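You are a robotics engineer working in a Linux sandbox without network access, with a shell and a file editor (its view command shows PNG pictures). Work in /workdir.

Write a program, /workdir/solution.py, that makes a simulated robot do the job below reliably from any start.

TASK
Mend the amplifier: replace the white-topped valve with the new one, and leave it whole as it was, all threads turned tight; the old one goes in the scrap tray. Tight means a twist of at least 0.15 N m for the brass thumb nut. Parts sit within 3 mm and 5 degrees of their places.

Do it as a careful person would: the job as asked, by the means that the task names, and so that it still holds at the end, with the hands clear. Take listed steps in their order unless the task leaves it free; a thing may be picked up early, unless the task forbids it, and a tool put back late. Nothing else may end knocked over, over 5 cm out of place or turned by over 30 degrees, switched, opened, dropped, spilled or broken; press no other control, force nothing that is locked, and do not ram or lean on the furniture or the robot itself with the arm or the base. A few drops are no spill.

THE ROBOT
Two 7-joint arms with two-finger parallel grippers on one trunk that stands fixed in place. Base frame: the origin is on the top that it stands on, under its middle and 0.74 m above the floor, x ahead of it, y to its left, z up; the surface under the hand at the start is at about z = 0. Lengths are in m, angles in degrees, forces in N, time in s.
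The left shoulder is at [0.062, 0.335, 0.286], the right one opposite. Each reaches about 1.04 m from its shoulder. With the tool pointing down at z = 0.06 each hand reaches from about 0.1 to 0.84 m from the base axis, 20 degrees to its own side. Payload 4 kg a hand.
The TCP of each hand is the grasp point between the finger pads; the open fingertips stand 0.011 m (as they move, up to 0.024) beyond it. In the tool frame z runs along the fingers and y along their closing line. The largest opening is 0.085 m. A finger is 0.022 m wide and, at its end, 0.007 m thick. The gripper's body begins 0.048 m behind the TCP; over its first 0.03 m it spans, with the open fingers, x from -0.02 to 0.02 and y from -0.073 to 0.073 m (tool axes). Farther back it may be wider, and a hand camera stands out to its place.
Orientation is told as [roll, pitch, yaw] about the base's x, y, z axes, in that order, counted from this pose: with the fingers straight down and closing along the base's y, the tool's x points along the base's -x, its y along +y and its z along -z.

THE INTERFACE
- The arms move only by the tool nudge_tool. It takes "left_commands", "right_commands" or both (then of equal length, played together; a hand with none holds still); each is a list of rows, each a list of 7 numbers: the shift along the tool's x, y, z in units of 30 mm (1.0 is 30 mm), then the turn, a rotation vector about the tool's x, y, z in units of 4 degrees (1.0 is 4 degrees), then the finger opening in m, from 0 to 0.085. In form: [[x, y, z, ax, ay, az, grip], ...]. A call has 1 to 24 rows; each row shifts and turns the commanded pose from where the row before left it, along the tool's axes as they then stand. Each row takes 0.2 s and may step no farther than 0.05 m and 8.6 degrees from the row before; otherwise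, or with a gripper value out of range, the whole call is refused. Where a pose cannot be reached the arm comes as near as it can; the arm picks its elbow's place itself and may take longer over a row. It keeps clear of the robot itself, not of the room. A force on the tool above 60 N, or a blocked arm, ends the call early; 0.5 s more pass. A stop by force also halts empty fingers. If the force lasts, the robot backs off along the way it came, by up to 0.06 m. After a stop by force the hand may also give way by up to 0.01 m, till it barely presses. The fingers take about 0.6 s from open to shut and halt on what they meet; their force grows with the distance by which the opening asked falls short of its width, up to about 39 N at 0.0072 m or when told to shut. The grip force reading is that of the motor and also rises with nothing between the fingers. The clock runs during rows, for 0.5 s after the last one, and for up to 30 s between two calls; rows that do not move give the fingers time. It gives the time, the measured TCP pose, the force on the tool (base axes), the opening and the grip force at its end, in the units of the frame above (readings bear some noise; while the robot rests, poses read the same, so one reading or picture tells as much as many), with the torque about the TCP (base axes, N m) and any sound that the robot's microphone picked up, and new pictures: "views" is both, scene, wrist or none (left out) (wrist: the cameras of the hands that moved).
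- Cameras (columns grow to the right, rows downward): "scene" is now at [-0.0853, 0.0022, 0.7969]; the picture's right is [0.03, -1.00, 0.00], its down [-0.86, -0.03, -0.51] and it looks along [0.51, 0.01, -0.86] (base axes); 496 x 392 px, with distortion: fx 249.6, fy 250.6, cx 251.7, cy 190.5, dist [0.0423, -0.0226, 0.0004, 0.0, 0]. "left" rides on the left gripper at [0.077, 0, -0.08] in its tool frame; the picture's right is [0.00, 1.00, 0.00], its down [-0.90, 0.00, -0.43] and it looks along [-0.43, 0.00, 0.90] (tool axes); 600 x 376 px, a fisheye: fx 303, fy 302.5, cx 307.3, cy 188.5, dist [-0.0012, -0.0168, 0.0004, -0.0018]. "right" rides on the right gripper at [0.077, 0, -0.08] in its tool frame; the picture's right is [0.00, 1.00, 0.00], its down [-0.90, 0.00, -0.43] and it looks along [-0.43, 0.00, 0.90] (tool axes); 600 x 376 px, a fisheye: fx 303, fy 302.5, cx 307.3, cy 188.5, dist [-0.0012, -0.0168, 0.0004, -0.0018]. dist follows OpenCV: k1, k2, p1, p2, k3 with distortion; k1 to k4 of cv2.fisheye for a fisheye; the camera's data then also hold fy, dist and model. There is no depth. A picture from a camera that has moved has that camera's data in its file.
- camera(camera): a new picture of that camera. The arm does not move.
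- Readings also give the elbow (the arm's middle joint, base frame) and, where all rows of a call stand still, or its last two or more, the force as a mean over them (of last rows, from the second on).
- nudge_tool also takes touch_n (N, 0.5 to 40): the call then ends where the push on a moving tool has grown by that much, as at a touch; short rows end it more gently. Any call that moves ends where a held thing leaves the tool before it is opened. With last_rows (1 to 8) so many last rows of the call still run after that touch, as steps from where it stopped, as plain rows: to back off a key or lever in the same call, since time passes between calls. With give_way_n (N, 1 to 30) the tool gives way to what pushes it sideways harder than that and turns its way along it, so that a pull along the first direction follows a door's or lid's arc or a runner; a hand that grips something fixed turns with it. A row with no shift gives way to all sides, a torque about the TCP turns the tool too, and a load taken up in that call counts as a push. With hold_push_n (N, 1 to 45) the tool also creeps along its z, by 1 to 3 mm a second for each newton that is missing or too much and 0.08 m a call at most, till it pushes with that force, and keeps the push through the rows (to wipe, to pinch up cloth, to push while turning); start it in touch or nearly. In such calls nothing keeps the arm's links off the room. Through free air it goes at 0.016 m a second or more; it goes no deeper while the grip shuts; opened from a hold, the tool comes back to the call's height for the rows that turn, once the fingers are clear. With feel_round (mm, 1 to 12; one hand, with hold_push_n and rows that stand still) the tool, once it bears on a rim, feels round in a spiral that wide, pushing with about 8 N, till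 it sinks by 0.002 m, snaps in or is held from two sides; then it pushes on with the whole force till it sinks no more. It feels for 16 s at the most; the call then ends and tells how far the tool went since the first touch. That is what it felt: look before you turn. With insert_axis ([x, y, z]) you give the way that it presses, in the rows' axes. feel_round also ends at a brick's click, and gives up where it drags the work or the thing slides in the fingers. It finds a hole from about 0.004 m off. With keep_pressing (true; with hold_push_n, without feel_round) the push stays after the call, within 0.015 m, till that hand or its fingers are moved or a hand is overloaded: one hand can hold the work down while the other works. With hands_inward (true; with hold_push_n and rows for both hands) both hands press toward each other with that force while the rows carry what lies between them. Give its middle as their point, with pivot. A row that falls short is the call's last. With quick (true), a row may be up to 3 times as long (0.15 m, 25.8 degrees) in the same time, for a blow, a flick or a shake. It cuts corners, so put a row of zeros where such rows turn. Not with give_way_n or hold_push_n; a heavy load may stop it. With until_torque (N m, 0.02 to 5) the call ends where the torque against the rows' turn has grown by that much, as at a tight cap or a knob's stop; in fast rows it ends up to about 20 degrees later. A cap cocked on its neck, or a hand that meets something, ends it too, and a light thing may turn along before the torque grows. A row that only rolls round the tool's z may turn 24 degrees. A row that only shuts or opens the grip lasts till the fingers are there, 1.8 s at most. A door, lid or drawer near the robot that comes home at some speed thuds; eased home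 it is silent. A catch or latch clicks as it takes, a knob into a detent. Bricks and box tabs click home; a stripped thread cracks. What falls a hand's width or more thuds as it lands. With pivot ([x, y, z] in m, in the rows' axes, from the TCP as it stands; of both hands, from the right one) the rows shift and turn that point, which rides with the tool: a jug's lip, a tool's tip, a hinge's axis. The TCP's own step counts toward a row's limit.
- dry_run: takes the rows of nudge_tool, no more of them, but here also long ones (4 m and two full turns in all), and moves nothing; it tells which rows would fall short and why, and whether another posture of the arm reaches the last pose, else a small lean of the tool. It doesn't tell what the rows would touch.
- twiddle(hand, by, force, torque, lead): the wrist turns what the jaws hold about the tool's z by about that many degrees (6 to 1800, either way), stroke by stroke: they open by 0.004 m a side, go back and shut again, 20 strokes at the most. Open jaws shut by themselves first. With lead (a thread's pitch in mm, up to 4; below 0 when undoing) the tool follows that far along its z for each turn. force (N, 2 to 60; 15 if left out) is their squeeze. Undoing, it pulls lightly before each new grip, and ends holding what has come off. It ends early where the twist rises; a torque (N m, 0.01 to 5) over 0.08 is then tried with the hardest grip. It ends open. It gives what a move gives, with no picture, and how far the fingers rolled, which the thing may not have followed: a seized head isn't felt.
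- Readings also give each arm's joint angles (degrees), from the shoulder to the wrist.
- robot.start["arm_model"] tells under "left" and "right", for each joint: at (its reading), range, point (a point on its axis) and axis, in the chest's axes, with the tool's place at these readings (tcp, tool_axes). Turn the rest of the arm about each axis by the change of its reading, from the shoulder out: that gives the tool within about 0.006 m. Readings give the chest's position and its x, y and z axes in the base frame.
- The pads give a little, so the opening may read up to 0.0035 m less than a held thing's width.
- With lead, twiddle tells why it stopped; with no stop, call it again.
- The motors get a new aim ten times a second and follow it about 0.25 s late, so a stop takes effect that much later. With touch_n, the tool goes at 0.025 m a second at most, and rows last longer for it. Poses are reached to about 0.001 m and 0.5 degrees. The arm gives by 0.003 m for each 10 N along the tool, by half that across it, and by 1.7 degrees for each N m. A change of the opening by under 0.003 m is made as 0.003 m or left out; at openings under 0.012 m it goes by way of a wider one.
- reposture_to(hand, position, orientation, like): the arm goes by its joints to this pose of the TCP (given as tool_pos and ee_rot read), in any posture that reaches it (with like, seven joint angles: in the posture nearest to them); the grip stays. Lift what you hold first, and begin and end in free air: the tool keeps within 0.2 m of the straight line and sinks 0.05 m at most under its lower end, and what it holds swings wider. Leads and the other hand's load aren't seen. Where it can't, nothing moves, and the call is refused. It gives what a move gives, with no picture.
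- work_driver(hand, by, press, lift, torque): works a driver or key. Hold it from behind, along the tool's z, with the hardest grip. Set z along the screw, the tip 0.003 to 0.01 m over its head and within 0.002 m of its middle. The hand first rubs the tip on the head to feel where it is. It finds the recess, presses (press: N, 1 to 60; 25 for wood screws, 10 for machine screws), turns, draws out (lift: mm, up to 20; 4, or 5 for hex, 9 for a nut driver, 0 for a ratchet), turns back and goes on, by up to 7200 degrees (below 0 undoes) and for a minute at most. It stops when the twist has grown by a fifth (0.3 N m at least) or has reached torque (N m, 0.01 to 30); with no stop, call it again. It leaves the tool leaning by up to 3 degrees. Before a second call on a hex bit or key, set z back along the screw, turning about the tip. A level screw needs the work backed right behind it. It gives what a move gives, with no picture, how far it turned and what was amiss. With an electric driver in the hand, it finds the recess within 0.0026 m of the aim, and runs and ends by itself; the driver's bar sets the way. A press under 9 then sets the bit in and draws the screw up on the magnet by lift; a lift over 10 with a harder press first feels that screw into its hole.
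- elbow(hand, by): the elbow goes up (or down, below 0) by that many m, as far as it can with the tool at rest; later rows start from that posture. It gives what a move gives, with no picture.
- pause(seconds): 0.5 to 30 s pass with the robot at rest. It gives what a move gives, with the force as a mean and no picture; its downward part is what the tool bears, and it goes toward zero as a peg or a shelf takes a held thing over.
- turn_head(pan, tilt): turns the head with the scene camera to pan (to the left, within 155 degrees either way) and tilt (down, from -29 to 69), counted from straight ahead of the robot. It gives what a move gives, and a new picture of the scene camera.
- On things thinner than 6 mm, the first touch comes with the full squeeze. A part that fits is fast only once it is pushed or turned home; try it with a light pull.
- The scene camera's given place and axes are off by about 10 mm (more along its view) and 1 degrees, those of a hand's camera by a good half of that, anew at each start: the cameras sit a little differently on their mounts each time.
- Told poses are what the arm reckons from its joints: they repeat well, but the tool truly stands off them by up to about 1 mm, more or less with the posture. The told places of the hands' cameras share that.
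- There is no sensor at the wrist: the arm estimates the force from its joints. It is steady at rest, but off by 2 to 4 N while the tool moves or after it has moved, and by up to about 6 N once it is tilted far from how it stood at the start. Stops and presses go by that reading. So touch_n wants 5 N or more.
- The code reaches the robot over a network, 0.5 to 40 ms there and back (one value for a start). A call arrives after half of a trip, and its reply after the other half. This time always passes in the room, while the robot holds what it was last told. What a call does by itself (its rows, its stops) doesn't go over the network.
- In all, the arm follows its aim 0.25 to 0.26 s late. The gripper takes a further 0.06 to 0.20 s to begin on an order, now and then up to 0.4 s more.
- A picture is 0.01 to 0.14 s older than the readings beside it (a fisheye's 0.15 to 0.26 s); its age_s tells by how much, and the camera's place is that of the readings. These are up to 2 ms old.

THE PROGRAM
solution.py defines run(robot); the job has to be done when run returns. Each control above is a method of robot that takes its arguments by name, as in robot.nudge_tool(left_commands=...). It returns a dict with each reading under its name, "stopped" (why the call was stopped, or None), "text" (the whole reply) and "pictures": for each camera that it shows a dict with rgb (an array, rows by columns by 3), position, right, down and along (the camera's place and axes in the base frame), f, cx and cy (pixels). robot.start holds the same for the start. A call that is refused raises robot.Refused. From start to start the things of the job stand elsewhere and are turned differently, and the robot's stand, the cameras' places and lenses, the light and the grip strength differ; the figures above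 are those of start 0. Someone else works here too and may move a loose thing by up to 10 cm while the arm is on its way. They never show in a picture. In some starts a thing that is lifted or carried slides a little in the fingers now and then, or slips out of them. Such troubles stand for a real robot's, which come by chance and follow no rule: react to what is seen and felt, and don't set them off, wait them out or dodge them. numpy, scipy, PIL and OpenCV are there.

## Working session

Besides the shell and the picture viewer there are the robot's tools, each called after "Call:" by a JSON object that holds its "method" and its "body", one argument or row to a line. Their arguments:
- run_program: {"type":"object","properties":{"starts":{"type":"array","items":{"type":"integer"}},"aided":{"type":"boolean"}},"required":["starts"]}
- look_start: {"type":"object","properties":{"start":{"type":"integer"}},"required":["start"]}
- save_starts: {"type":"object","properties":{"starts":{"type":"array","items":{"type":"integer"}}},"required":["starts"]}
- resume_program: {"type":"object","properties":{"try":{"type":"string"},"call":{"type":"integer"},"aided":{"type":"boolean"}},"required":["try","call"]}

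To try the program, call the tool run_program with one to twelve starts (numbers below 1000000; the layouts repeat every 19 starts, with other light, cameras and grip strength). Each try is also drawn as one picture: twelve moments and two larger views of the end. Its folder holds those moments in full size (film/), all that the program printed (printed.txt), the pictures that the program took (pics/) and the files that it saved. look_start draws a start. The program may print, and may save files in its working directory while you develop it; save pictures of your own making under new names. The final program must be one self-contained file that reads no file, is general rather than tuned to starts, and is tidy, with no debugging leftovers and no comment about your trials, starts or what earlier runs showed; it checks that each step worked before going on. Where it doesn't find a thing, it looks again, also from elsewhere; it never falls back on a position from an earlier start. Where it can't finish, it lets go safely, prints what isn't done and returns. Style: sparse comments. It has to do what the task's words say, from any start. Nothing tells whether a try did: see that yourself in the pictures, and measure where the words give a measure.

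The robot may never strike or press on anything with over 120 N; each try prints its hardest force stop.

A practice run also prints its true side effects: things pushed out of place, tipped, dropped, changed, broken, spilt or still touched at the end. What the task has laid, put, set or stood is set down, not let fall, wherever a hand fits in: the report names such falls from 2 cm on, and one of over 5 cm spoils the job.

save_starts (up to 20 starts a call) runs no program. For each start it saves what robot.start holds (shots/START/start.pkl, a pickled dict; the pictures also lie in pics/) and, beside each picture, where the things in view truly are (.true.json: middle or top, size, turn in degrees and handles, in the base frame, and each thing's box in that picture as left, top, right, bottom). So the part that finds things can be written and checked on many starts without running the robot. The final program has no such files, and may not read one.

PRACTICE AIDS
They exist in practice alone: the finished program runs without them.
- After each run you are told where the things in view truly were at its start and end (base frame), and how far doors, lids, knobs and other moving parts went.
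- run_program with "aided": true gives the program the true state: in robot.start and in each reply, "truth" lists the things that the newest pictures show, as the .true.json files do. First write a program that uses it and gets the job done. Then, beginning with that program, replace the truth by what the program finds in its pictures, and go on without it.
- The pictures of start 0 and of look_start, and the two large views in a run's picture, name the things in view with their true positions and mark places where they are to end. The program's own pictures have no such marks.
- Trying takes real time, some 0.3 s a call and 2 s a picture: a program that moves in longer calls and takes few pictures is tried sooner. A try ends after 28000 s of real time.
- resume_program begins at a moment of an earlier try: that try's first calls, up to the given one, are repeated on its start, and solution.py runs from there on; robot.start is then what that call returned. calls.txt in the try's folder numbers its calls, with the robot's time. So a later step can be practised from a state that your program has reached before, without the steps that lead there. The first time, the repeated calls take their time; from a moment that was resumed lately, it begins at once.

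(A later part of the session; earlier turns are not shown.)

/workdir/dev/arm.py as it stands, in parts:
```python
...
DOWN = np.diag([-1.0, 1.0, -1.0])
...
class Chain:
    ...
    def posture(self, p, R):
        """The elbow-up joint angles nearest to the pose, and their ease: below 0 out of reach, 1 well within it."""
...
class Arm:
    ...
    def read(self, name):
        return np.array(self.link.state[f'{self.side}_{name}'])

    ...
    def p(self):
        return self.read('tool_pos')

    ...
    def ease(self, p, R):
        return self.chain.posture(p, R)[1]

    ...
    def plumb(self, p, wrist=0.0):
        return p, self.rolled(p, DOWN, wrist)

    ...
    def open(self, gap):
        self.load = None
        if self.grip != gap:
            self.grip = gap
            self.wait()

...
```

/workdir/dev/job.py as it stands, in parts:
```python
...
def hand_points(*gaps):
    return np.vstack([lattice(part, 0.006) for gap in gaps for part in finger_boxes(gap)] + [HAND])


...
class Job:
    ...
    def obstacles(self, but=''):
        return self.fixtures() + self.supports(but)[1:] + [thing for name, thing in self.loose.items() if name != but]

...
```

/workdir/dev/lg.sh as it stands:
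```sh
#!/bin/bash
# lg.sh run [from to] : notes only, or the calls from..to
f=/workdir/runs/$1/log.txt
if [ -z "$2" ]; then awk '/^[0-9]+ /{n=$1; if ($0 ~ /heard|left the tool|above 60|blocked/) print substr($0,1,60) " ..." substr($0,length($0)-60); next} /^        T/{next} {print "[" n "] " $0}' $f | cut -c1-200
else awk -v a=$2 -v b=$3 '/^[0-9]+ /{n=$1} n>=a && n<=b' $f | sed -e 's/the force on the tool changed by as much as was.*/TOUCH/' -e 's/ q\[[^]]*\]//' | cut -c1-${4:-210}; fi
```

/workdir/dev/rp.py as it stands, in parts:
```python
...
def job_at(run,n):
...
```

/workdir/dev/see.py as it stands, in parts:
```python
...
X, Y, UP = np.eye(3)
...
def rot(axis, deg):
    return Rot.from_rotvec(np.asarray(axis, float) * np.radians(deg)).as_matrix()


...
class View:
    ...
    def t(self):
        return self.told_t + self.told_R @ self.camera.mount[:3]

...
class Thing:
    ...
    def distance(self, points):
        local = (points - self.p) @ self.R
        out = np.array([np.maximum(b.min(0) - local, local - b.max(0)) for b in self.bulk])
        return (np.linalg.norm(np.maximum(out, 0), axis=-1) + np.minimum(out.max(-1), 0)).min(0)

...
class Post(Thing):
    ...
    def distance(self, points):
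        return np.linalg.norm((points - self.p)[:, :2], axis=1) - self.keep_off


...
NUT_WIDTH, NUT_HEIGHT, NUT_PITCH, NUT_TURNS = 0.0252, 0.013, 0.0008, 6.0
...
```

```bash
cd /workdir && dev/lg.sh 100_start165 423 584 170 | grep -vE "picture|look_round|^best|^amp|T valve|T white|T black|T good|T blue|T scrap|arrive" | sed -e 's/ F\[[^]]*\]//' | cut -c1-150
```

```text
found nut [ 0.3705 -0.2874  0.0155] 0.0 0.0 [ 0.3703 -0.2861  0.0155  0.    ]
424 763.4 pick_up.reach_for.open.wait L1  [339.5,-221.2,209.8] [0.1,0.2,-153.2] g38.4 
425 766.3 pick_up.reach_for.cross.travel L12  [365.9,-276.0,209.9] [-0.2,12.1,120.2] g38.4 
426 767.8 pick_up.reach_for.cross.travel L4  [365.4,-275.7,74.7] [-0.2,12.1,120.3] g38.4 
429 771.6 take_nut.pick_up.reach_for.feel L8 {'touch_n': 7} [367.7,-283.7,36.2] [0.0,11.9,120.2] g38.4 
close [-0.0011  0.0012  0.    ] 0.0 0.9230769230769231
432 773.8 pick_up.take.shut.wait L1  [367.5,-283.8,36.6] [0.0,11.9,120.2] g25.5 
        T brass thumb nut [370,-287,16] 84.0 179
        T brass thumb nut [369,-286,224] 84.0 179
        T brass thumb nut [329,-226,225] -161.0 168
        T brass thumb nut [330,-225,225] 79.0 168
        T brass thumb nut [330,-226,224] -41.0 168
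443 794.2 set_down.touch_down.cross.travel L16  [343.3,-305.9,211.4] [0.3,12.1,113.7] g25.5 
        T brass thumb nut [345,-309,191] 78.0 179
444 795.3 set_down.touch_down.cross.travel L3  [343.0,-305.3,117.9] [0.3,12.2,114.1] g25.5 
        T brass thumb nut [345,-309,97] 78.0 179
445 798.9 put_aside.set_down.touch_down.feel L15 {'touch_n': 7} [342.7,-305.8,43.9] [0.3,12.0,114.1] g25.5 
        T brass thumb nut [344,-309,23] 78.0 179
446 801.2 put_aside.set_down.touch_down.feel L14 {'touch_n': 7} [342.7,-305.9,36.3] [0.3,12.0,114.1] g25.5 stopped in row 9 (left hand): TOUCH
        T brass thumb nut [344,-310,16] 78.0 179
447 802.9 put_aside.set_down.touch_down.feel L10 {'touch_n': 7} [343.1,-306.4,35.9] [0.2,12.3,114.0] g25.2 stopped in row 6 (left hand): TOUCH
        T brass thumb nut [345,-310,16] 80.0 180
448 803.8 set_down.let_lie.open.wait L1  [342.3,-305.9,36.0] [0.2,12.3,114.0] g38.4 
        T brass thumb nut [344,-310,16] 80.0 180
449 805.1 set_down.let_lie.back_off.move L4  [337.7,-294.1,94.4] [0.2,12.4,114.1] g38.4 
nut [ 0.2713 -0.1111  0.1498] 0.0 0.0
found nut [ 0.3444 -0.3105  0.0155] 0.0 0.0 [ 0.345  -0.3106  0.0155  0.    ]
463 829.7 pick_up.reach_for.open.wait L1  [312.2,-234.5,210.8] [-0.1,0.0,-156.5] g38.4 
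464 832.6 pick_up.reach_for.cross.travel L11  [338.6,-300.7,210.7] [0.1,11.5,120.1] g38.4 
465 833.9 pick_up.reach_for.cross.travel L4  [337.5,-299.5,74.7] [0.1,11.6,120.1] g38.4 
466 836.1 take_nut.pick_up.reach_for.feel L8 {'touch_n': 7} [341.3,-306.2,34.7] [0.0,11.5,120.1] g38.4 
close [-0.001   0.0014  0.    ] 0.0 0.9487179487179487
469 838.0 pick_up.take.shut.wait L1  [341.6,-306.4,35.7] [0.0,11.6,120.1] g25.5 
        T brass thumb nut [344,-311,225] 80.0 180
        T brass thumb nut [272,-111,226] 165.0 168
        T brass thumb nut [271,-112,226] -15.0 168
477 857.4 refit_nut.start_nut.travel L24  [271.8,-111.7,217.7] [-0.3,0.1,-151.3] g25.5 
        T brass thumb nut [272,-111,197] 168.0 168
478 858.9 refit_nut.start_nut.travel L5  [271.3,-111.7,212.2] [-0.2,0.0,-113.2] g25.5 
        T brass thumb nut [271,-111,191] -154.0 168
479 859.9 refit_nut.start_nut.move L2  [272.0,-111.7,194.8] [-0.3,0.0,-113.0] g25.5 
        T brass thumb nut [272,-111,174] -153.0 168
        T brass thumb nut [271,-111,174] -153.0 168
        T brass thumb nut [271,-110,173] -153.0 169
        T brass thumb nut [272,-111,173] -153.0 168
483 864.4 refit_nut.start_nut.feel L16 {'touch_n': 6} [271.2,-111.3,186.8] [0.2,0.0,-113.1] g25.5 stopped in row 9 (left hand): TOUCH
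        T brass thumb nut [271,-111,166] -154.0 168
484 865.7 refit_nut.start_nut.feel L11 {'touch_n': 6} [271.3,-111.4,186.8] [0.2,0.0,-113.1] g25.5 stopped in row 4 (left hand): TOUCH
485 869.3 refit_nut.start_nut.wait L2 {'hold_push_n': 6, 'feel_round': 4} [271.2,-110.3,179.4] [0.2,0.2,-113.1] g25.5 the left tool went since the fir
        T brass thumb nut [271,-110,158] -153.0 169
486 876.7 refit_nut.start_nut.spin L23 {'hold_push_n': 4} [271.5,-110.7,173.4] [-0.1,-0.1,-16.9] g25.5 
        T brass thumb nut [271,-110,153] -55.0 175
487 879.1 refit_nut.start_nut.lifts_off.feel L9 {'touch_n': 7} [271.5,-110.6,180.3] [-0.1,-0.2,-16.8] g25.5 
        T brass thumb nut [271,-110,160] -55.0 174
488 880.4 start_nut.lifts_off.back_off.move L4  [271.5,-110.0,200.5] [-0.1,-0.1,-16.8] g25.5 
        T brass thumb nut [271,-110,180] -55.0 175
489 881.7 turn_over.cross.rise.move L4  [271.4,-110.1,278.4] [0.2,-0.3,-17.3] g25.5 
        T brass thumb nut [271,-110,258] -56.0 174
490 882.8 turn_over.cross.rise.move L2  [270.5,-110.7,318.4] [0.2,-0.3,-17.3] g25.5 
        T brass thumb nut [270,-110,298] -56.0 174
491 889.8 refit_nut.turn_over.cross.swing L {'like': '[1,36,0,133,-91,90,124]'} [366.9,15.7,320.2] [90.0,45.1,-179.9] g25.5 
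        T brass thumb nut [367,-5,321] 146.0 94
492 890.7 refit_nut.turn_over.cross.travel L2  [370.1,19.8,280.1] [90.2,45.0,-179.9] g25.5 
        T brass thumb nut [370,-1,281] 146.0 94
493 891.6 turn_over.reach_for.open.wait R1  [212.9,-272.9,775.1] [-27.4,49.7,165.7] g38.1 
494 895.3 turn_over.reach_for.cross.swing R {'like': '[50,-3,0,108,0,75,-82]'} [239.6,-113.0,315.2] [-0.1,-0.1,148.1] g38.1 
495 900.7 turn_over.reach_for.cross.travel R24  [365.9,-83.1,281.3] [87.9,40.3,3.9] g38.1 
496 901.4 turn_over.reach_for.cross.travel R1  [370.8,-81.8,280.5] [89.8,44.9,-0.2] g38.1 
497 904.6 refit_nut.turn_over.reach_for.feel R13 {'touch_n': 7} [370.6,-21.1,280.8] [89.9,44.9,-0.1] g38.1 
498 905.7 turn_over.take.shut.wait R1  [371.6,-21.7,280.7] [90.0,44.8,-0.1] g26.1 
        T brass thumb nut [370,-1,281] 150.0 94
499 906.8 refit_nut.turn_over.open.wait L1  [369.8,19.7,280.3] [90.1,45.0,-179.8] g38.4 
        T brass thumb nut [370,-1,281] 164.0 92
500 908.4 refit_nut.turn_over.back_off.move L5  [369.5,89.7,280.6] [90.1,45.0,-179.7] g38.4 
501 913.0 remove_nut.use.park.swing L {'like': '[50,-3,0,108,0,75,131]'} [239.7,113.3,316.1] [0.0,-0.1,-0.6] g38.4 
502 916.3 remove_nut.use.park.swing L {'like': '[20,-28,0,48,0,105,131]'} [212.3,272.6,775.7] [-47.2,-32.5,43.6] g38.4 
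        T brass thumb nut [370,-311,225] 10.0 3
        T brass thumb nut [370,-311,224] 10.0 3
        T brass thumb nut [371,-311,224] 130.0 3
        T brass thumb nut [370,-310,224] -110.0 3
512 935.2 set_down.touch_down.cross.travel R16  [347.5,-302.6,210.0] [0.0,-6.1,-174.6] g25.5 
        T brass thumb nut [346,-303,189] 132.0 6
513 936.3 set_down.touch_down.cross.travel R3  [346.9,-302.5,117.8] [0.0,-5.9,-174.5] g25.5 
        T brass thumb nut [345,-303,97] 132.0 6
514 939.9 put_aside.set_down.touch_down.feel R15 {'touch_n': 7} [346.6,-303.2,43.5] [0.0,-6.0,-174.6] g25.5 
        T brass thumb nut [345,-303,23] 132.0 6
515 942.0 put_aside.set_down.touch_down.feel R14 {'touch_n': 7} [346.0,-303.1,36.3] [0.0,-6.0,-174.5] g25.2 stopped in row 8 (right hand): TOUCH
        T brass thumb nut [344,-303,16] 129.0 1
516 943.3 put_aside.set_down.touch_down.feel R10 {'touch_n': 7} [347.4,-302.5,35.9] [0.0,-6.0,-174.5] g25.2 stopped in row 4 (right hand): TOUCH
        T brass thumb nut [346,-303,16] 129.0 0
517 944.5 put_aside.set_down.touch_down.feel R9 {'touch_n': 7} [347.3,-302.6,35.9] [0.0,-6.0,-174.5] g25.2 stopped in row 4 (right hand): TOUCH
518 945.5 set_down.let_lie.open.wait R1  [347.3,-302.6,35.8] [0.0,-6.0,-174.5] g38.4 
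519 947.0 set_down.let_lie.back_off.move R5  [353.1,-302.3,95.8] [0.0,-5.9,-174.6] g38.4 
520 948.9 use.park.rise.move R7  [352.8,-301.6,260.6] [0.0,-5.9,-174.5] g38.4 
521 951.1 take_nut.use.park.swing R {'like': '[50,-3,0,108,0,75,1]'} [239.6,-113.0,315.1] [0.0,0.0,-128.3] g38.4 
522 954.5 take_nut.use.park.swing R {'like': '[20,-28,0,48,0,105,2]'} [213.5,-272.8,774.6] [2.4,55.0,-157.2] g38.4 
nut [ 0.2712 -0.1109  0.1498] 0.0 0.0
found nut [ 0.3458 -0.3035  0.0155] 0.0 0.0 [ 0.3458 -0.3027  0.0155  0.    ]
536 980.1 pick_up.reach_for.open.wait L1  [314.4,-233.3,209.9] [0.0,0.1,23.8] g38.4 
537 983.5 pick_up.reach_for.cross.travel L13  [339.5,-293.1,210.3] [0.0,12.1,119.8] g38.4 
538 985.0 pick_up.reach_for.cross.travel L4  [338.9,-292.9,74.0] [0.0,12.1,119.7] g38.4 
539 987.2 take_nut.pick_up.reach_for.feel L8 {'touch_n': 7} [343.1,-300.9,35.1] [0.0,12.1,119.8] g38.4 
close [-0.0011  0.0009  0.    ] 0.0 0.8461538461538461
542 989.5 pick_up.take.shut.wait L1  [343.1,-300.7,35.0] [0.0,12.1,119.7] g25.5 
        T brass thumb nut [345,-303,16] 128.0 0
        T brass thumb nut [345,-303,225] 128.0 0
        T brass thumb nut [331,-226,225] 4.0 12
        T brass thumb nut [329,-225,225] 124.0 12
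        T brass thumb nut [329,-225,226] 124.0 12
        T brass thumb nut [329,-228,225] -116.0 12
        T brass thumb nut [329,-228,226] -116.0 12
553 1010.3 set_down.touch_down.cross.travel L16  [344.1,-307.7,210.2] [0.2,12.0,113.8] g25.5 
        T brass thumb nut [345,-310,191] 122.0 0
554 1011.5 set_down.touch_down.cross.travel L3  [343.4,-307.7,115.3] [0.2,12.1,113.9] g25.5 
        T brass thumb nut [344,-310,96] 122.0 0
555 1015.0 put_aside.set_down.touch_down.feel L15 {'touch_n': 7} [343.6,-307.4,40.9] [0.2,12.0,113.9] g25.5 
        T brass thumb nut [345,-310,22] 122.0 0
556 1017.3 put_aside.set_down.touch_down.feel L14 {'touch_n': 7} [343.9,-307.6,34.8] [0.2,12.0,113.9] g25.5 stopped in row 9 (left hand): TOUCH
        T brass thumb nut [345,-310,16] 122.0 0
557 1018.9 put_aside.set_down.touch_down.feel L10 {'touch_n': 7} [344.0,-307.5,34.8] [0.2,12.0,113.9] g25.5 stopped in row 5 (left hand): TOUCH
558 1020.0 set_down.let_lie.open.wait L1  [344.0,-307.5,34.7] [0.2,12.0,113.9] g38.4 
559 1021.6 set_down.let_lie.back_off.move L5  [338.5,-296.2,94.0] [0.2,12.0,113.9] g38.4 
nut [ 0.2713 -0.111   0.1498] 0.0 0.0
found nut [ 0.345  -0.3111  0.0155] 0.0 0.0 [ 0.3455 -0.3109  0.0155  0.    ]
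573 1046.1 pick_up.reach_for.open.wait L1  [311.2,-234.6,210.0] [0.1,-0.1,23.6] g38.4 
574 1049.2 pick_up.reach_for.cross.travel L13  [338.1,-300.3,209.3] [0.1,11.9,120.0] g38.4 
575 1050.7 pick_up.reach_for.cross.travel L4  [338.2,-299.6,73.7] [0.1,11.9,119.8] g38.4 
577 1053.6 take_nut.pick_up.reach_for.feel L8 {'touch_n': 7} [343.6,-307.9,35.6] [0.1,12.0,119.8] g38.4 
close [-0.0015  0.0006  0.    ] 0.0 0.717948717948718
580 1055.8 pick_up.take.shut.wait L1  [343.5,-307.8,35.1] [0.1,12.0,120.3] g25.2 
        T brass thumb nut [343,-310,225] 122.0 0
        T brass thumb nut [345,-275,16] 69.0 0
TROUBLE the nut slipped out of the left hand
583 1061.7 recover L4  [333.3,-263.5,294.6] [-5.6,2.9,59.6] g0.0 
584 1062.8 recover.open.wait L1  [333.6,-263.4,294.9] [-5.6,2.9,59.6] g44.1 
```

```bash
cd /workdir && cat > dev/t60.py <<'EOF'
exec(open('/workdir/dev/rp.py').read())
j=job_at('100_start165',423)
for arm in j.link.arms:
    print(arm.side)
    for y in (-0.2,-0.25,-0.285,-0.31,-0.35):
        print(y,[ (round(float(arm.ease(*arm.plumb(np.array([x,y,0.0355])))),2),round(float(arm.ease(*arm.plumb(np.array([x,y,0.0755])))),2)) for x in (0.25,0.28,0.31,0.34,0.37,0.40)])
nut=j.loose['nut']; print(j.right.chain.posture(*j.right.plumb(nut.middle+0.02*UP)))
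obs=j.obstacles('nut')
for yaw in range(0,360,30):
    R=rot(UP,yaw)@DOWN; p=nut.middle+0.02*UP
    hand=p+hand_points(NUT_WIDTH,0.038)@R.T; low=hand[:,2]<p[2]+0.025
    print(yaw,[round(float(t.distance(hand[~low]).min()),3) for t in obs], j.right.ease(p,R))
EOF
python dev/t60.py; for r in runs/099_* runs/100_*; do echo -n "$r "; grep -E "take_nut.pick_up.reach_for.feel" $r/log.txt | sed -e 's/.*feel//' -e 's/{.*}//' -e 's/F\[.*//' | tr '\n' ';'; echo; done | cut -c1-200
```

```text
left
-0.2 [(1.0, 1.0), (1.0, 1.0), (1.0, 1.0), (1.0, 1.0), (1.0, 1.0), (1.0, 1.0)]
-0.25 [(1.0, 1.0), (1.0, 1.0), (1.0, 1.0), (1.0, 1.0), (1.0, 1.0), (1.0, 1.0)]
-0.285 [(1.0, 1.0), (1.0, 1.0), (1.0, 1.0), (1.0, 0.93), (0.72, 0.61), (0.38, 0.27)]
-0.31 [(1.0, 1.0), (1.0, 0.89), (0.75, 0.64), (0.47, 0.36), (0.16, 0.05), (-0.17, -0.28)]
-0.35 [(0.27, 0.16), (0.06, -0.05), (-0.18, -0.29), (-0.45, -0.55), (-0.74, -0.85), (-1.06, -1.16)]
right
-0.2 [(-0.67, -0.34), (-0.06, 0.24), (0.31, 0.85), (0.54, 1.0), (0.77, 1.0), (1.0, 1.0)]
-0.25 [(-1.26, -0.9), (-0.59, -0.26), (0.1, 0.39), (0.39, 1.0), (0.64, 1.0), (0.88, 1.0)]
-0.285 [(-1.53, -1.14), (-0.83, -0.49), (-0.11, 0.19), (0.32, 0.88), (0.58, 1.0), (0.83, 1.0)]
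-0.31 [(-1.63, -1.24), (-0.91, -0.57), (-0.19, 0.12), (0.3, 0.81), (0.56, 1.0), (0.81, 1.0)]
-0.35 [(-1.63, -1.24), (-0.91, -0.57), (-0.19, 0.12), (0.3, 0.82), (0.56, 1.0), (0.81, 1.0)]
(array([  7.8971,  31.1485,   0.    , 132.1449,   0.0148,  16.7113,  -0.0299]), np.float64(0.580750271835926))
0 [0.337, 0.569, 0.151, 0.074, 0.072, 0.007, 0.092, 0.149, 0.079, 0.277] -0.1171864530500719
30 [0.366, 0.57, 0.152, 0.075, 0.056, 0.007, 0.09, 0.149, 0.078, 0.277] 0.2885507300314235
60 [0.367, 0.57, 0.181, 0.076, 0.04, 0.02, 0.089, 0.153, 0.077, 0.285] 0.5810665951195451
90 [0.37, 0.578, 0.191, 0.073, 0.039, 0.036, 0.099, 0.162, 0.085, 0.299] 0.5811023895294762
120 [0.377, 0.59, 0.19, 0.074, 0.04, 0.029, 0.113, 0.172, 0.099, 0.301] 0.5810573919251316
150 [0.385, 0.576, 0.197, 0.088, 0.015, 0.01, 0.102, 0.158, 0.086, 0.287] 0.5809436513680438
180 [0.373, 0.569, 0.211, 0.104, 0.014, 0.007, 0.092, 0.149, 0.079, 0.277] 0.580791630051052
210 [0.366, 0.57, 0.202, 0.093, 0.015, 0.007, 0.09, 0.149, 0.078, 0.277] 0.580642055471688
240 [0.367, 0.559, 0.195, 0.076, 0.04, 0.02, 0.089, 0.147, 0.077, 0.263] 0.5805350140287499
270 [0.353, 0.531, 0.191, 0.073, 0.039, -0.008, 0.064, 0.111, 0.052, 0.242] 0.5804992018972838
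300 [0.327, 0.53, 0.19, 0.074, 0.04, -0.006, 0.052, 0.11, 0.039, 0.242] 0.5805442213997641
330 [0.327, 0.535, 0.163, 0.08, 0.055, 0.01, 0.056, 0.123, 0.046, 0.26] 0.5806580015764894
runs/099_start145  L9  [315.4,-217.5,34.7] [-0.1,-0.5,120.2] ;
runs/099_start146  L9  [364.6,-287.3,35.0] [0.2,0.1,120.0] ;
runs/099_start147 
runs/099_start148  L9  [360.7,-134.9,35.0] [-0.1,-0.2,119.9] ;
runs/099_start149  L9  [347.0,-150.5,35.5] [0.0,-0.1,119.9] ;
runs/099_start150  L9  [390.0,-196.2,35.7] [0.1,0.0,119.7] ; R9  [436.6,-242.5,36.6] [0.1,0.1,119.8] ; L9  [414.8,-205.4,35.4] [0.0,0.0,120.1] ;
runs/099_start151  L9  [320.1,-184.2,35.1] [0.0,0.0,120.0] ;
runs/099_start152  L9  [404.3,-212.2,35.3] [-0.1,0.3,120.1] ;
runs/099_start153  L9  [396.5,-102.1,35.5] [0.2,0.1,134.9] ;
runs/099_start154  L9  [347.5,-149.9,35.5] [0.1,-0.4,119.8] ;
runs/099_start155  L9  [297.6,-201.2,35.4] [-0.1,-0.3,120.1] ;
runs/099_start156  L9  [395.6,-200.9,36.1] [-0.2,-0.1,119.8] ;
runs/100_start157  L9  [396.0,-200.6,36.0] [-0.2,-0.1,120.2] ;
runs/100_start158  L9  [338.9,-241.7,35.4] [-0.4,0.0,120.2] ;
runs/100_start159  L9  [344.1,-151.2,36.0] [-0.1,0.0,120.0] ;
runs/100_start160  L9  [345.0,-150.1,35.2] [-0.3,-0.2,119.8] ;
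runs/100_start161  L9  [295.4,-201.1,35.5] [0.2,0.0,119.6] ; L9  [255.0,-249.0,35.8] [-0.2,-0.1,105.1] ;
runs/100_start162  L9  [346.3,-151.7,35.5] [-0.2,0.0,119.8] ;
runs/100_start163  L9  [361.7,-235.2,36.2] [0.2,-0.2,120.1] ;
runs/100_start164  L9  [320.9,-183.0,35.5] [-0.3,-0.1,120.2] ;
runs/100_start165  L8  [311.4,-249.9,34.8] [0.2,-12.4,89.9] ; L8  [367.7,-283.7,36.2] [0.0,11.9,120.2] ; L8  [341.3,-306.2,34.7] [0.0,11.5,120.1] ; L8  [343.1,-300.9,35.1] [0.0,12.1,119.8] ; L8  [343.
runs/100_start166  L9  [354.4,-139.5,35.6] [0.2,0.1,119.9] ;
runs/100_start167  L9  [362.4,-137.9,35.8] [-0.1,-0.1,119.7] ;
runs/100_start168  L9  [345.0,-151.8,35.9] [-0.2,0.1,120.3] ;
```

```bash
cd /workdir && wc -l dev/see.py dev/arm.py dev/job.py dev/wrap.py && cat dev/job.py | head -520
```

```text
  703 dev/see.py
  306 dev/arm.py
  853 dev/job.py
   78 dev/wrap.py
 1940 total


# ---------------------------------------------------------------- the job

HAND = np.vstack([lattice(part, 0.015) for part in (
    PALM, box((-0.04, 0.04), (-0.04, 0.04), (-0.078, -0.35)), box((0.04, 0.1), (-0.025, 0.025), (-0.062, -0.2)))])
BASE_GRIP, GLASS_GRIP, GRIP_DEPTH = 0.024, 0.0664, 0.013
NUT_DEPTH, NUT_GRIP, CAGE_GRIP = 0.02, 0.0265, 0.0815
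NUT_OPENING, CAGE_OPENING, VALVE_OPENING, PASSING_OPENING = 0.038, 0.068, 0.044, 0.056
STROKE, TIGHT = 264, 0.23
VALVE_MEETING, NUT_MEETING = np.array([0.33, 0.0, 0.25]), np.array([0.37, 0.0, 0.28])
ALL_ROUND = 135, 45, -45, -135
ATTEMPTS = 6


@functools.lru_cache(None)
def hand_points(*gaps):
    return np.vstack([lattice(part, 0.006) for gap in gaps for part in finger_boxes(gap)] + [HAND])


def clearance(points, things):
    return min(thing.distance(points).min() for thing in things)


def base_grasp(valve):
    """The hand's pose on the base of a valve whose x axis points at the hand, the camera on the side of the pins."""
    R = axes(-valve.R[:, 0], -valve.R[:, 2])
    return valve.at([0, 0, BASE_GRIP]) - GRIP_DEPTH * R[:, 2], R


def laid_valve(middle, way):
    return new_valve(middle - VALVE_MIDDLE * way, axes(way, UP))


def carrying_height(load):
    """High enough for the load to pass the stud, even while it is turned over."""
    return 0.255 if load.thing.R[2, 2] < -0.99 else 0.3


def by_top(load):
    return load.thing.R[2, 2] < -0.9


def by_base(load):
    return load.width == BASE_WIDTH and load.thing.R[0, 2] < 0


class Job:
    def __init__(self, robot):
        self.link = Link(robot)
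        self.left, self.right = self.link.arms
        self.board = self.amp = self.socket = self.stand = None
        self.loose = {}
        self.nut_out = 0.0
        self.tried_socket = False

    def other(self, arm):
        return self.right if arm is self.left else self.left

    def use(self, arm):
        self.other(arm).park()
        return arm

    def scout(self):
        return self.use(self.right if self.left.parked and not self.right.parked else self.left)

    @property
    def holder(self):
        return next((arm for arm in self.link.arms if arm.load), None)

    def fixtures(self):
        """The robot's own posts, the block on the board and the leaflet behind it."""
        return self.link.posts + [
            Thing([], self.board.at([-0.064, -0.2, 0]), self.board.R, bulk=[box((-0.022, 0.022), (-0.022, 0.022), (0, 0.025))]),
            Thing([], self.board.at([0.145, 0, 0]), self.board.R @ rot(Y, 25), bulk=[box((0, 0.02), (-0.26, 0.26), (0, 0.3))])]

    def supports(self, but=''):
        """The board, the amplifier, its valves and, unless it stands aside, the cage on it."""
        valves = [self.seat(socket) for socket in SOCKETS if 'valve' not in but or socket is not self.socket]
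        return [self.board, self.amp] + valves + [self.seated_cage()] * ('cage' not in self.loose)

    def obstacles(self, but=''):
        return self.fixtures() + self.supports(but)[1:] + [thing for name, thing in self.loose.items() if name != but]

    # ---- looking

    def survey(self):
        self.amp, picture = None, self.link.state['pictures'].get('scene')
        for pan in (0, 30, -30, None):
            self.board = picture and spot_board(View(picture, Camera()))
            if self.board or pan is None:
                break
            picture = self.link.call('turn_head', pan=pan, tilt=62)['pictures']['scene']
        require(self.board, 'the parts board was not found')
        for arm in self.link.arms:
            if not arm.parked:
                side = np.sign(arm.chain.shoulder[1])
                arm.move(np.array([min(arm.p[0], 0.3), side * max(side * arm.p[1], 0.15), 0.34]), within=0.02)
        views = self.calibrate(self.use(self.right)) + self.calibrate(self.use(self.left))
        for name, end in itertools.product(('tray', 'new valve'), (0.24, -0.24)):
            place = self.board.at([-0.06, end, 0])
            found = name not in self.loose and self.spot(name, sorted(views, key=lambda view: apart(view.t, place))[:4], place)
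            if found:
                self.loose[name] = found

    def calibrate(self, arm):
        """Finds how the hand's camera really sits by fitting the board, the chassis and the nut from all round."""
        arm.camera.mount = np.zeros(6)
        centre, views, poses = self.amp or self.board, [], []
        for wrist, y, z in ((0, 0, 0.28), (135, 0, 0.22), (45, 0.12, 0.26), (45, -0.12, 0.26), (-45, 0, 0.22),
                            (-135, -0.12, 0.26), (-135, 0.12, 0.26)):
            p = centre.at([0 if self.amp else -0.02, y, z])
            arm.cross(p, arm.upright(p, wrist), within=0.02)
            views.append(arm.picture())
            poses.append((arm.p, arm.R, arm.gap))
        fit(views, [self.board], (30, 20, 10, 5), arm.camera)
        balance(arm.camera, views, self.board)
        guesses = [spot_amplifier(view, centre.p, centre.yaw) for view in views]
        options = [guess for guess in guesses + [self.amp] if guess]
        for option in options:
            fit(views, [option], (20, 12, 6, 3))
        self.amp = best_borne_out(views, options, centre.p, 0.15)
        require(self.amp, 'the amplifier was not found')
        fit(views, [self.board, self.amp], (10, 5), arm.camera)
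        balance(arm.camera, views, self.board)
        nut = new_nut(self.amp.at([0, 0, CAGE_TOP]))
        support = fit(views, [self.board, self.amp, nut], camera=arm.camera)
        note('calibrate', list(support.values()), self.amp.p, self.amp.yaw, nut.p, arm.camera.mount)
        require(support[BOARD] > 300 and support[CHASSIS] > 160 and support[NUT] > 30, 'the camera could not be checked')
        for view, pose in zip(views, poses):
            view.hide_hand(*pose)
        return views

    def look_round(self, arm, place, z=0.21, wrists=(90, -90)):
        """Views of the place from above, by default from two opposite sides."""
        p = np.r_[place[:2], max(z, 0.245) if arm.load else z]
        out = (p - arm.chain.shoulder) * [1, 1, 0]
        p = self.link.away(p + unit(out) * (np.clip(np.linalg.norm(out), 0.27, 0.62) - np.linalg.norm(out)))
        views = []
        for wrist in sorted(wrists, reverse=bool(arm.q[6] > 0)):
            arm.cross(p, arm.upright(p, wrist), p[2], within=0.02)
            views.append(arm.look())
        return views

    def sight_amplifier(self, arm):
        """Fits the amplifier anew, and follows it if it has been moved."""
        for _ in range(4):
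            before = self.amp
            views = self.look_round(arm, before.p)
            guesses = [before, spot_amplifier(views[-1], before.p, before.yaw)]
            found = best_borne_out(views, fits_round(views, guesses, 0.006), before.middle, 0.15)
            self.amp = found or before
            if found and apart(found.p, before.p) < 0.015:
                fit(views, [found], (3, 2.5))
                note('amp', self.amp.p, self.amp.yaw, np.array([round(borne_out([view], self.amp), 2) for view in views]))
                return views
        raise Trouble('the amplifier was not found')

    def spot(self, name, views, near):
        """The loose thing as these views show it near that place, or None."""
        known, obstacles = self.loose.get(name), self.obstacles(name)
        beside = [thing for thing in obstacles if thing is not self.amp]
        if name == 'nut':
            others = self.fixtures() + [thing for other, thing in self.loose.items() if other != name]
            return spot_nut([view.without(others) for view in views], near, self.supports())
        if name == 'cage':
            return spot_cage(views, near, known, beside + [self.amp.above(CHASSIS_TOP)], self.board)
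        clear = [view.without(obstacles) for view in views]
        if name == 'tray':
            guesses = [spot_tray(view, near) for view in clear] + [known]
            return best_borne_out(clear, fits_round(clear, guesses, 0.01), near, 0.35)
        valve = spot_valve(clear, near, self.board)
        if valve is None and self.over_chassis(near):
            valve = spot_valve_on_chassis([view.without(beside + [self.amp.above(PLATE_TOP)]) for view in views], near, self.amp)
        if valve:
            note('top level', name, top_level(views, valve))
        return valve

    def over_chassis(self, place):
        return floor_under(place[None], self.amp)[0] > 0

    def search(self, arm, name):
        """Finds a loose thing from above, where it was last or else anywhere round the board."""
        known = self.loose.get(name)
        ring = ((-0.06, -0.2), (-0.06, 0.2), (-0.14, 0), (0.07, -0.2), (0.07, 0.2), (-0.02, -0.36), (-0.02, 0.36), (0, 0))
        places = [self.board.at([x, y, 0]) for x, y in ring]
        if known:
            places = sorted(places + [known.middle], key=lambda place: apart(place, known.middle))
        for place in places:
            for _ in range(3):
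                wrists = ALL_ROUND if name == 'cage' or self.over_chassis(place) else (90, -90)
                found = self.spot(name, self.look_round(arm, place, 0.27 if name == 'cage' else 0.21, wrists), place)
                if found is None:
                    break
                self.loose[name] = found
                if apart(found.middle, place) < CLOSE:
                    note('found', name, found.middle, found.yaw, heading(found.R[:, 2]), known and np.r_[known.middle, known.yaw])
                    return found
                place = found.middle
        raise Trouble(f'the {name} was not found')

    def free_spot(self, arm, size, ends, hand_at):
        """The place on the bare board with most room for something of this size, where the hand can take its pose."""
        footprint = lattice(box((-size[0] / 2, size[0] / 2), (-size[1] / 2, size[1] / 2), (0,)), 0.012) @ self.board.R.T
        for end in ends:
            centre = self.board.at([0.05, end * 0.2, BOARD_TOP])
            views = self.look_round(arm, centre + 0.025 * X, 0.24, (120, 0, -120) if arm.load else (0,))
            grid, bare, _ = plan(views, is_board, centre, 0.2, 0.004)
            room = cv2.distanceTransform(cv2.medianBlur((bare > 0.4).astype(np.uint8), 5), cv2.DIST_L2, 3) * 0.004
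            options = []
            for p in grid[20:-20:2, 20:-20:2].reshape(-1, 3):
                cells = np.round((p + footprint - grid[0, 0]) / 0.004).astype(int)
                options.append((room[cells[:, 0], cells[:, 1]].min(), tuple(p)))
            for margin, p in sorted(options, reverse=True):
                if margin > 0.008 and self.amp.distance(np.array([p])) > 0.06 and arm.ease(*hand_at(np.array(p))) > 0:
                    return np.array(p)
        raise Trouble('no room was found on the board')

    # ---- picking up and setting down

    def reach_for(self, arm, p, R, opening, clear, name, z=0.21):
        """Brings the open hand from that far back down onto its grasp, feeling its way."""
        arm.open(opening)
        arm.cross(p - clear * R[:, 2], R, z, within=0.001)
        require(not arm.feel(p, 0.005), f'the fingers met something beside the {name}')

    def best_pose(self, name, arms, options, onward=None):
        """Of the (cost, p, R, *gaps), the cheapest once tight room, a strained posture and the onward cost count too."""
        obstacles, least, best = self.obstacles(name), np.inf, None
        for cost, p, R, *gaps in sorted(options, key=lambda option: option[0]):
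            if cost >= least:
                break
            hand = p + hand_points(*gaps) @ R.T
            if (hand[:, 2] < floor_under(hand, self.board)).any():
                continue
            low = hand[:, 2] < p[2] + 0.025
            room = min(clearance(hand[low], obstacles) / 0.004, clearance(hand[~low], obstacles) / 0.012, 1)
            for arm in arms if room > 0 else ():
                ease = min(arm.ease(p, R), arm.ease(p - 0.04 * R[:, 2], R))
                total = cost + 5 * (1 - room) ** 2 + 2 * (1 - ease) + 0.3 * arm.parked if ease > 0 else np.inf
                if onward and total < least:
                    total += onward(arm, p, R, *gaps)
                if total < least:
                    least, best = total, (arm, p, R, *gaps)
        return best, least

    def pick_up(self, name, arm, p, R, width, opening):
        self.reach_for(self.use(arm), p, R, opening, 0.04, name)
        require(still_there(arm.look(), self.loose[name]), f'the {name} is not where it was')
        arm.take(name, self.loose[name], width)
        del self.loose[name]

    def touch_down(self, arm, p, R, z=0.21):
        """Lowers the load till it bears, and tells whether that is with the hand at p."""
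        arm.cross(p + 0.08 * UP, R, z)
        if not arm.feel(p + 0.006 * UP, 0.005):
            arm.feel(p - 0.015 * UP, 0.0015)
        return abs(arm.p[2] - p[2]) < 0.014

    def let_lie(self, arm, opening):
        self.loose[arm.load.name] = arm.carried
        arm.open(opening)
        arm.back_off(0.06)

    def set_down(self, arm, place, p, R, opening, z=0.21):
        name = arm.load.name
        require(self.touch_down(arm, p, R, z), f'something is in the way of the {name}')
        place.p[:2] += (arm.p - p)[:2]
        self.let_lie(arm, opening)
        self.loose[name] = place

    def lying_place(self, arm, middle, way):
        """How to lay the held valve there, whichever way round is easier on the arm and clearer of other things."""
        points, obstacles = hand_points(VALVE_OPENING), self.obstacles('tray')

        def merit(place):
            p, R = arm.placing(place)
            return min(arm.ease(p, R), clearance(p + points @ R.T, obstacles) / 0.01)

        return max((laid_valve(middle, sign * way) for sign in (1, -1)), key=merit)

    def lay_valve_aside(self, arm):
        def place_at(spot):
            return self.lying_place(arm, spot + BASE_WIDTH / 2 * UP, self.board.R[:, 1])

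        place = place_at(self.free_spot(arm, (0.06, 0.095), (-1, 1), lambda spot: arm.placing(place_at(spot))))
        p, R = arm.placing(place)
        if not self.touch_down(arm, p, R, 0.25):
            # It has swung down in the fingers, and folds back up when its end is dragged on the board.
            toward_grip = np.sign((p - place.middle) @ place.R[:, 2]) * place.R[:, 2]
            arm.line(arm.aim_p + 0.05 * toward_grip, step=0.002, hold_push_n=8)
        self.let_lie(arm, BASE_WIDTH + 0.008)

    def put_aside(self, arm, spot=None):
        """Sets what the hand holds down on the bare board."""
        name = arm.load.name
        if name == 'nut':
            spot = self.nut_spot(arm) if spot is None else spot
            self.set_down(arm, new_nut(spot), *self.nut_release(arm, spot))
        elif name == 'cage':
            release = self.cage_release(arm, arm.load.thing, arm.R, arm.load.width)[0]
            require(release, 'no way was found to set the cage down')
            _, p, R, opening = release
            note('release', arm.side, p, R[:, 2], arm.load.thing.carried(p, R).R[2])
            self.set_down(arm, arm.load.thing.carried(p, R), p, R, opening, carrying_height(arm.load))
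        else:
            self.lay_valve_aside(self.hold_level())

    # ---- the nut

    def nut_on_stud(self, views):
        nut = new_nut(self.amp.at([0, 0, CAGE_TOP + NUT_PITCH * self.nut_out]))
        nut.free = [0, 1, 2]
        fit(views, [nut])
        note('nut', nut.p, borne_out(views, nut), borne_out(views, new_nut(nut.p, NUT_FACE)))
        return nut if borne_out(views, new_nut(nut.p, NUT_FACE)) > 0.45 and apart(nut.p, self.amp.p) < 0.004 else None

    def stud_grasp(self, arm, roll):
        return arm.plumb(self.amp.at([0, 0, CAGE_TOP + NUT_GRIP + NUT_PITCH * self.nut_out]), roll * arm.chain.roll_sign)

    def nut_grasp(self, nut):
        """By its rim and from straight above where there is room, else aslant or, if it is on edge, by its faces."""
        options = []
        for yaw in range(0, 360, 15):
            straight = rot(UP, heading(nut.R[:, 2]) + yaw) @ DOWN
            facing = min(abs(nut.R[:, 2] @ straight[:, 1]), 1)
            span, width = NUT_HEIGHT * facing + NUT_WIDTH * np.sqrt(1 - facing**2), NUT_HEIGHT if facing > 0.4 else NUT_WIDTH
            if 0.4 < facing < 0.6:
                continue
            wrist = self.left.chain.posture(nut.middle + NUT_DEPTH * UP, straight)[0][6]
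            base = 3 * (width == NUT_HEIGHT) + 400 * (span - width) + abs(wrist) / 300
            for pitch, shift, shy in itertools.product(range(-36, 37, 12), np.linspace(-0.006, 0.006, 7), (0, 0.003)):
                R = straight @ rot(Y, pitch)
                cost = base + abs(pitch) / 15 + 200 * abs(shift) + 400 * shy
                options.append((cost, nut.middle + R @ [shift, 0, -NUT_DEPTH - shy], R, width, span + NUT_OPENING - NUT_WIDTH))
        return self.best_pose('nut', self.link.arms, options)[0]

    def nut_release(self, arm, spot):
        """The hand's pose that lays the nut on the spot as flat as the grip allows."""
        options = []
        for wrist, pitch in itertools.product(range(-120, 121, 30), range(-48, 49, 6)):
            R = arm.rolled(spot + NUT_GRIP * UP, DOWN, wrist) @ rot(Y, pitch)
            nut = arm.load.thing.carried(np.zeros(3), R)
            cost = np.degrees(np.arccos(min(abs(nut.R[2, 2]), 1))) / 10 + abs(pitch) / 100 + abs(wrist) / 300
            options.append((cost, spot - np.r_[nut.middle[:2], nut.at(NUT_BODY.vertices)[:, 2].min()], R, NUT_OPENING))
        release = self.best_pose('nut', [arm], options)[0]
        require(release, 'no way was found to set the nut down')
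        return release[1:]

    def nut_spot(self, arm):
        return self.free_spot(arm, (0.05, 0.05), (-1, 1), lambda spot: arm.plumb(spot + NUT_GRIP * UP))

    def take_nut(self):
        """Unscrews it, or picks it up where it lies, for which the cage may have to come off."""
        nut = self.nut_on_stud(self.sight_amplifier(self.use(self.left)))
        if nut:
            self.loose.pop('nut', None)
            return self.unscrew(self.left, nut)
        grasp = self.nut_grasp(self.search(self.left, 'nut'))
        if grasp is None and 'cage' not in self.loose and self.over_chassis(self.loose['nut'].middle):
            require(self.attempt(self.remove_cage), 'the nut is shut in')
            grasp = self.nut_grasp(self.search(self.left, 'nut'))
        require(grasp, 'no way was found to take the nut')
        self.pick_up('nut', *grasp)

    def unscrew(self, arm, nut):
        self.amp.p[:2] = nut.p[:2]
        self.reach_for(arm, *self.stud_grasp(arm, STROKE / 2), NUT_OPENING, 0.035, 'nut')
        for _ in range(14):
            arm.arrive(*self.stud_grasp(arm, STROKE / 2), 0.0012)
            arm.take('nut', new_nut(arm.p - NUT_GRIP * UP), NUT_WIDTH)
            self.nut_out = min(self.nut_out + STROKE / 360, NUT_TURNS)
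            if self.nut_out == NUT_TURNS:
                arm.line(arm.aim_p + 0.001 * UP)
            arm.spin(-STROKE, -NUT_PITCH * STROKE / 360)
            if self.nut_out == NUT_TURNS and self.lifts_off(arm):
                return
            arm.open(NUT_OPENING)
            arm.spin(STROKE)
        raise Trouble('the nut did not come off')

    def lifts_off(self, arm):
        """Pulls lightly at the nut, and takes it off the stud unless the thread holds it."""
        if arm.feel(arm.aim_p + 0.008 * UP, 0.001):
            return False
        arm.back_off(0.02, 0.006)
        return True

    def remove_nut(self):
        arm = self.use(self.holder or self.left)
        spot = self.nut_spot(arm)
        if not arm.load:
            self.take_nut()
        self.put_aside(self.holder, spot if arm.load else None)

    def turn_over(self, giver):
        """Passes the nut to the other hand, which takes it from the opposite side."""
        taker, way = self.other(giver), -np.sign(giver.chain.shoulder[1]) * Y
        giver.cross(NUT_MEETING - NUT_DEPTH * way, axes(way, UP + X), 0.28, within=0.001)
        nut = giver.carried
        self.reach_for(taker, nut.middle + NUT_DEPTH * way, axes(-way, UP - X), NUT_OPENING, 0.06, 'nut')
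        taker.take('nut', nut, NUT_WIDTH)
        giver.open(NUT_OPENING)
        giver.back_off(0.07)

    def start_nut(self, arm):
        """Tells whether the thread has taken the nut, which it does with only one of its faces down."""
        self.nut_out = NUT_TURNS
        self.sight_amplifier(arm)
        p, R = self.stud_grasp(arm, -STROKE / 2)
        arm.travel(p + 0.035 * UP, R)
        arm.move(p + 0.018 * UP, R, step=0.01, within=0.0006)
        arm.feel(p - 0.005 * UP, 0.0015, 6)
        if arm.p[2] > p[2] + 0.007:
            arm.wait(2, hold_push_n=6, feel_round=4)
        require(arm.p[2] < p[2] + 0.007, 'the nut does not go onto the stud')
        arm.spin(STROKE, hold_push_n=4)
        if self.lifts_off(arm):
            return False
        self.nut_out -= STROKE / 360
        arm.open(NUT_OPENING)
        return True

    def tighten(self, arm):
        rose = False
        for _ in range(12):
            arm.travel(*self.stud_grasp(arm, 0), 0.0012)
            reply = self.link.call('twiddle', hand=arm.side, by=540, force=30, torque=TIGHT, lead=1000 * NUT_PITCH)
            arm.sync()
            arm.grip, rolled = arm.gap, abs(reply['fingers rolled'])
            self.nut_out = max(self.nut_out - rolled / 360, 0)
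            rose, before = 'rose' in (reply['stopped'] or ''), rose
            if rose and before and rolled < 45:
                break
        else:
            raise Trouble('the nut did not come tight')
        note('nut out', self.nut_out)
        self.nut_out = 0.0
        arm.shut(NUT_WIDTH)
        arm.spin(20, step=2)
        arm.open(NUT_OPENING)
        arm.back_off(0.04)
        nut = self.nut_on_stud(self.sight_amplifier(arm))
        require(nut and nut.p[2] < CAGE_TOP + 0.0032, 'the nut is not down on the cage')

    def refit_nut(self):
        for _ in range(6):
            if self.holder or 'cage' in self.loose:
                self.remove_nut()
            require('cage' not in self.loose or self.attempt(self.refit_cage), 'the cage is not on the amplifier')
            self.take_nut()
            arm = self.holder
            if 'cage' not in self.loose and np.linalg.norm(arm.load.thing.p - NUT_GRIP * UP) < 0.0015:
                if self.start_nut(arm):
                    return self.tighten(arm)
                self.turn_over(arm)
        raise Trouble('the thread does not take the nut')

    # ---- the cage

    def across(self, arm):
        """The upright hand, in the amplifier's frame, that closes from front to back and is easier on the wrist."""
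        p = self.amp.at([0, 0, CAGE_TOP])
        return min((rot(UP, yaw) @ DOWN for yaw in (90, -90)), key=lambda R: abs(arm.chain.posture(p, self.amp.R @ R)[0][6]))

    def seated_cage(self):
        return new_cage(self.amp.at([0, 0, CHASSIS_TOP]), self.amp.yaw)

    def top_grasp(self, cage):
        """The left hand's pose on the middle of the lid, or None unless the cage stands upright and free."""
        if cage.R[2, 2] < 0.9999 or clearance(cage.at(lattice(CAGE.vertices, 0.01)), self.obstacles('cage')) < -0.005:
            return None
        turns = [cage.R @ rot(UP, yaw) @ DOWN for yaw in (90, -90)]
        options = [(angle_between(R, self.amp.R @ self.across(self.left)) / 100, cage.at(CAGE_GRIP * UP), R, CAGE_WIDTH, CAGE_OPENING)
                   for R in turns]
        return self.best_pose('cage', [self.left], options)[0]

    def cage_release(self, arm, held, turn, width):
        """How the hand, so turned, best sets the cage on its stand: upright if it can, or else on end, a quarter turn short."""
        options = []
        for rest in Rot.create_group('O').as_matrix():
            place = tumbled_cage(self.stand + np.abs(rest[2]) @ CAGE_HALF * UP, self.board.R @ rest)
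            R = place.R @ held.R.T
            cost = (0 if rest[2, 2] > 0.5 else 5 if abs(rest[2, 1]) > 0.5 else 10) + 3 * abs(rest[0, 2])
            if R[2, 2] < -0.2 and abs(rest[0, 1]) < 0.5:
                options.append((cost + 2 * (1 + R[2, 2]) + angle_between(turn, R) / 100, place.p - R @ held.p, R, min(width + 0.018, WIDE)))
        return self.best_pose('cage', [arm], options)

    def righting_grasp(self, cage):
        """The grasp on an edge or a corner, across the cage's width or its height, that brings it nearest to upright."""
        def onward(arm, p, R, width, _):
            return self.cage_release(arm, cage.relative(p, R), R, width)[1]

        options = []
        for closing, width, shy in ((X, CAGE_WIDTH, 0.0105), (UP, CAGE_HEIGHT, 0.003)):
            sides = [side for side in box(*[(-1, 0, 1)] * 3) if side @ closing == 0 and side @ side > closing[2]]
            for side, sign, angle in itertools.product(sides, (1, -1), range(0, 360, 15)):
                R = cage.R @ rot(closing, angle) @ axes(Y, sign * np.cross(closing, Y))
                p = cage.middle + cage.R @ (side * (CAGE_HALF - 0.009)) - shy * R[:, 2]
                if R[2, 2] < -0.4 and unit(cage.R @ side) @ R[:, 2] < -0.65:
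                    options.append((2 * (1 + R[2, 2]) + abs(side[1]) + 2 * closing[2], p, R, width, WIDE))
        grasp, cost = self.best_pose('cage', self.link.arms, options, onward)
        note('righting', cost, grasp and (grasp[0].side, grasp[1], grasp[2][:, 2], grasp[3]))
        require(grasp, 'no way was found to take the cage')
        return grasp

    def stand_cage(self):
        """Sets the cage down anew till it stands upright and free; returns the grasp on its lid."""
        for _ in range(7):
            if self.holder:
                self.put_aside(self.use(self.holder))
            cage = self.search(self.use(self.left), 'cage')
            grasp = self.top_grasp(cage)
            if grasp:
                return grasp
            arm, p, R, width, opening = self.righting_grasp(cage)
            self.reach_for(self.use(arm), p, R, opening, 0.06, 'cage', 0.27)
            arm.take('cage', cage, width)
            del self.loose['cage']
            studs = np.vstack([thing.at(lattice(part, 0.01)) for thing in self.supports()[1:4] for part in thing.above(PLATE_TOP).bulk])
```

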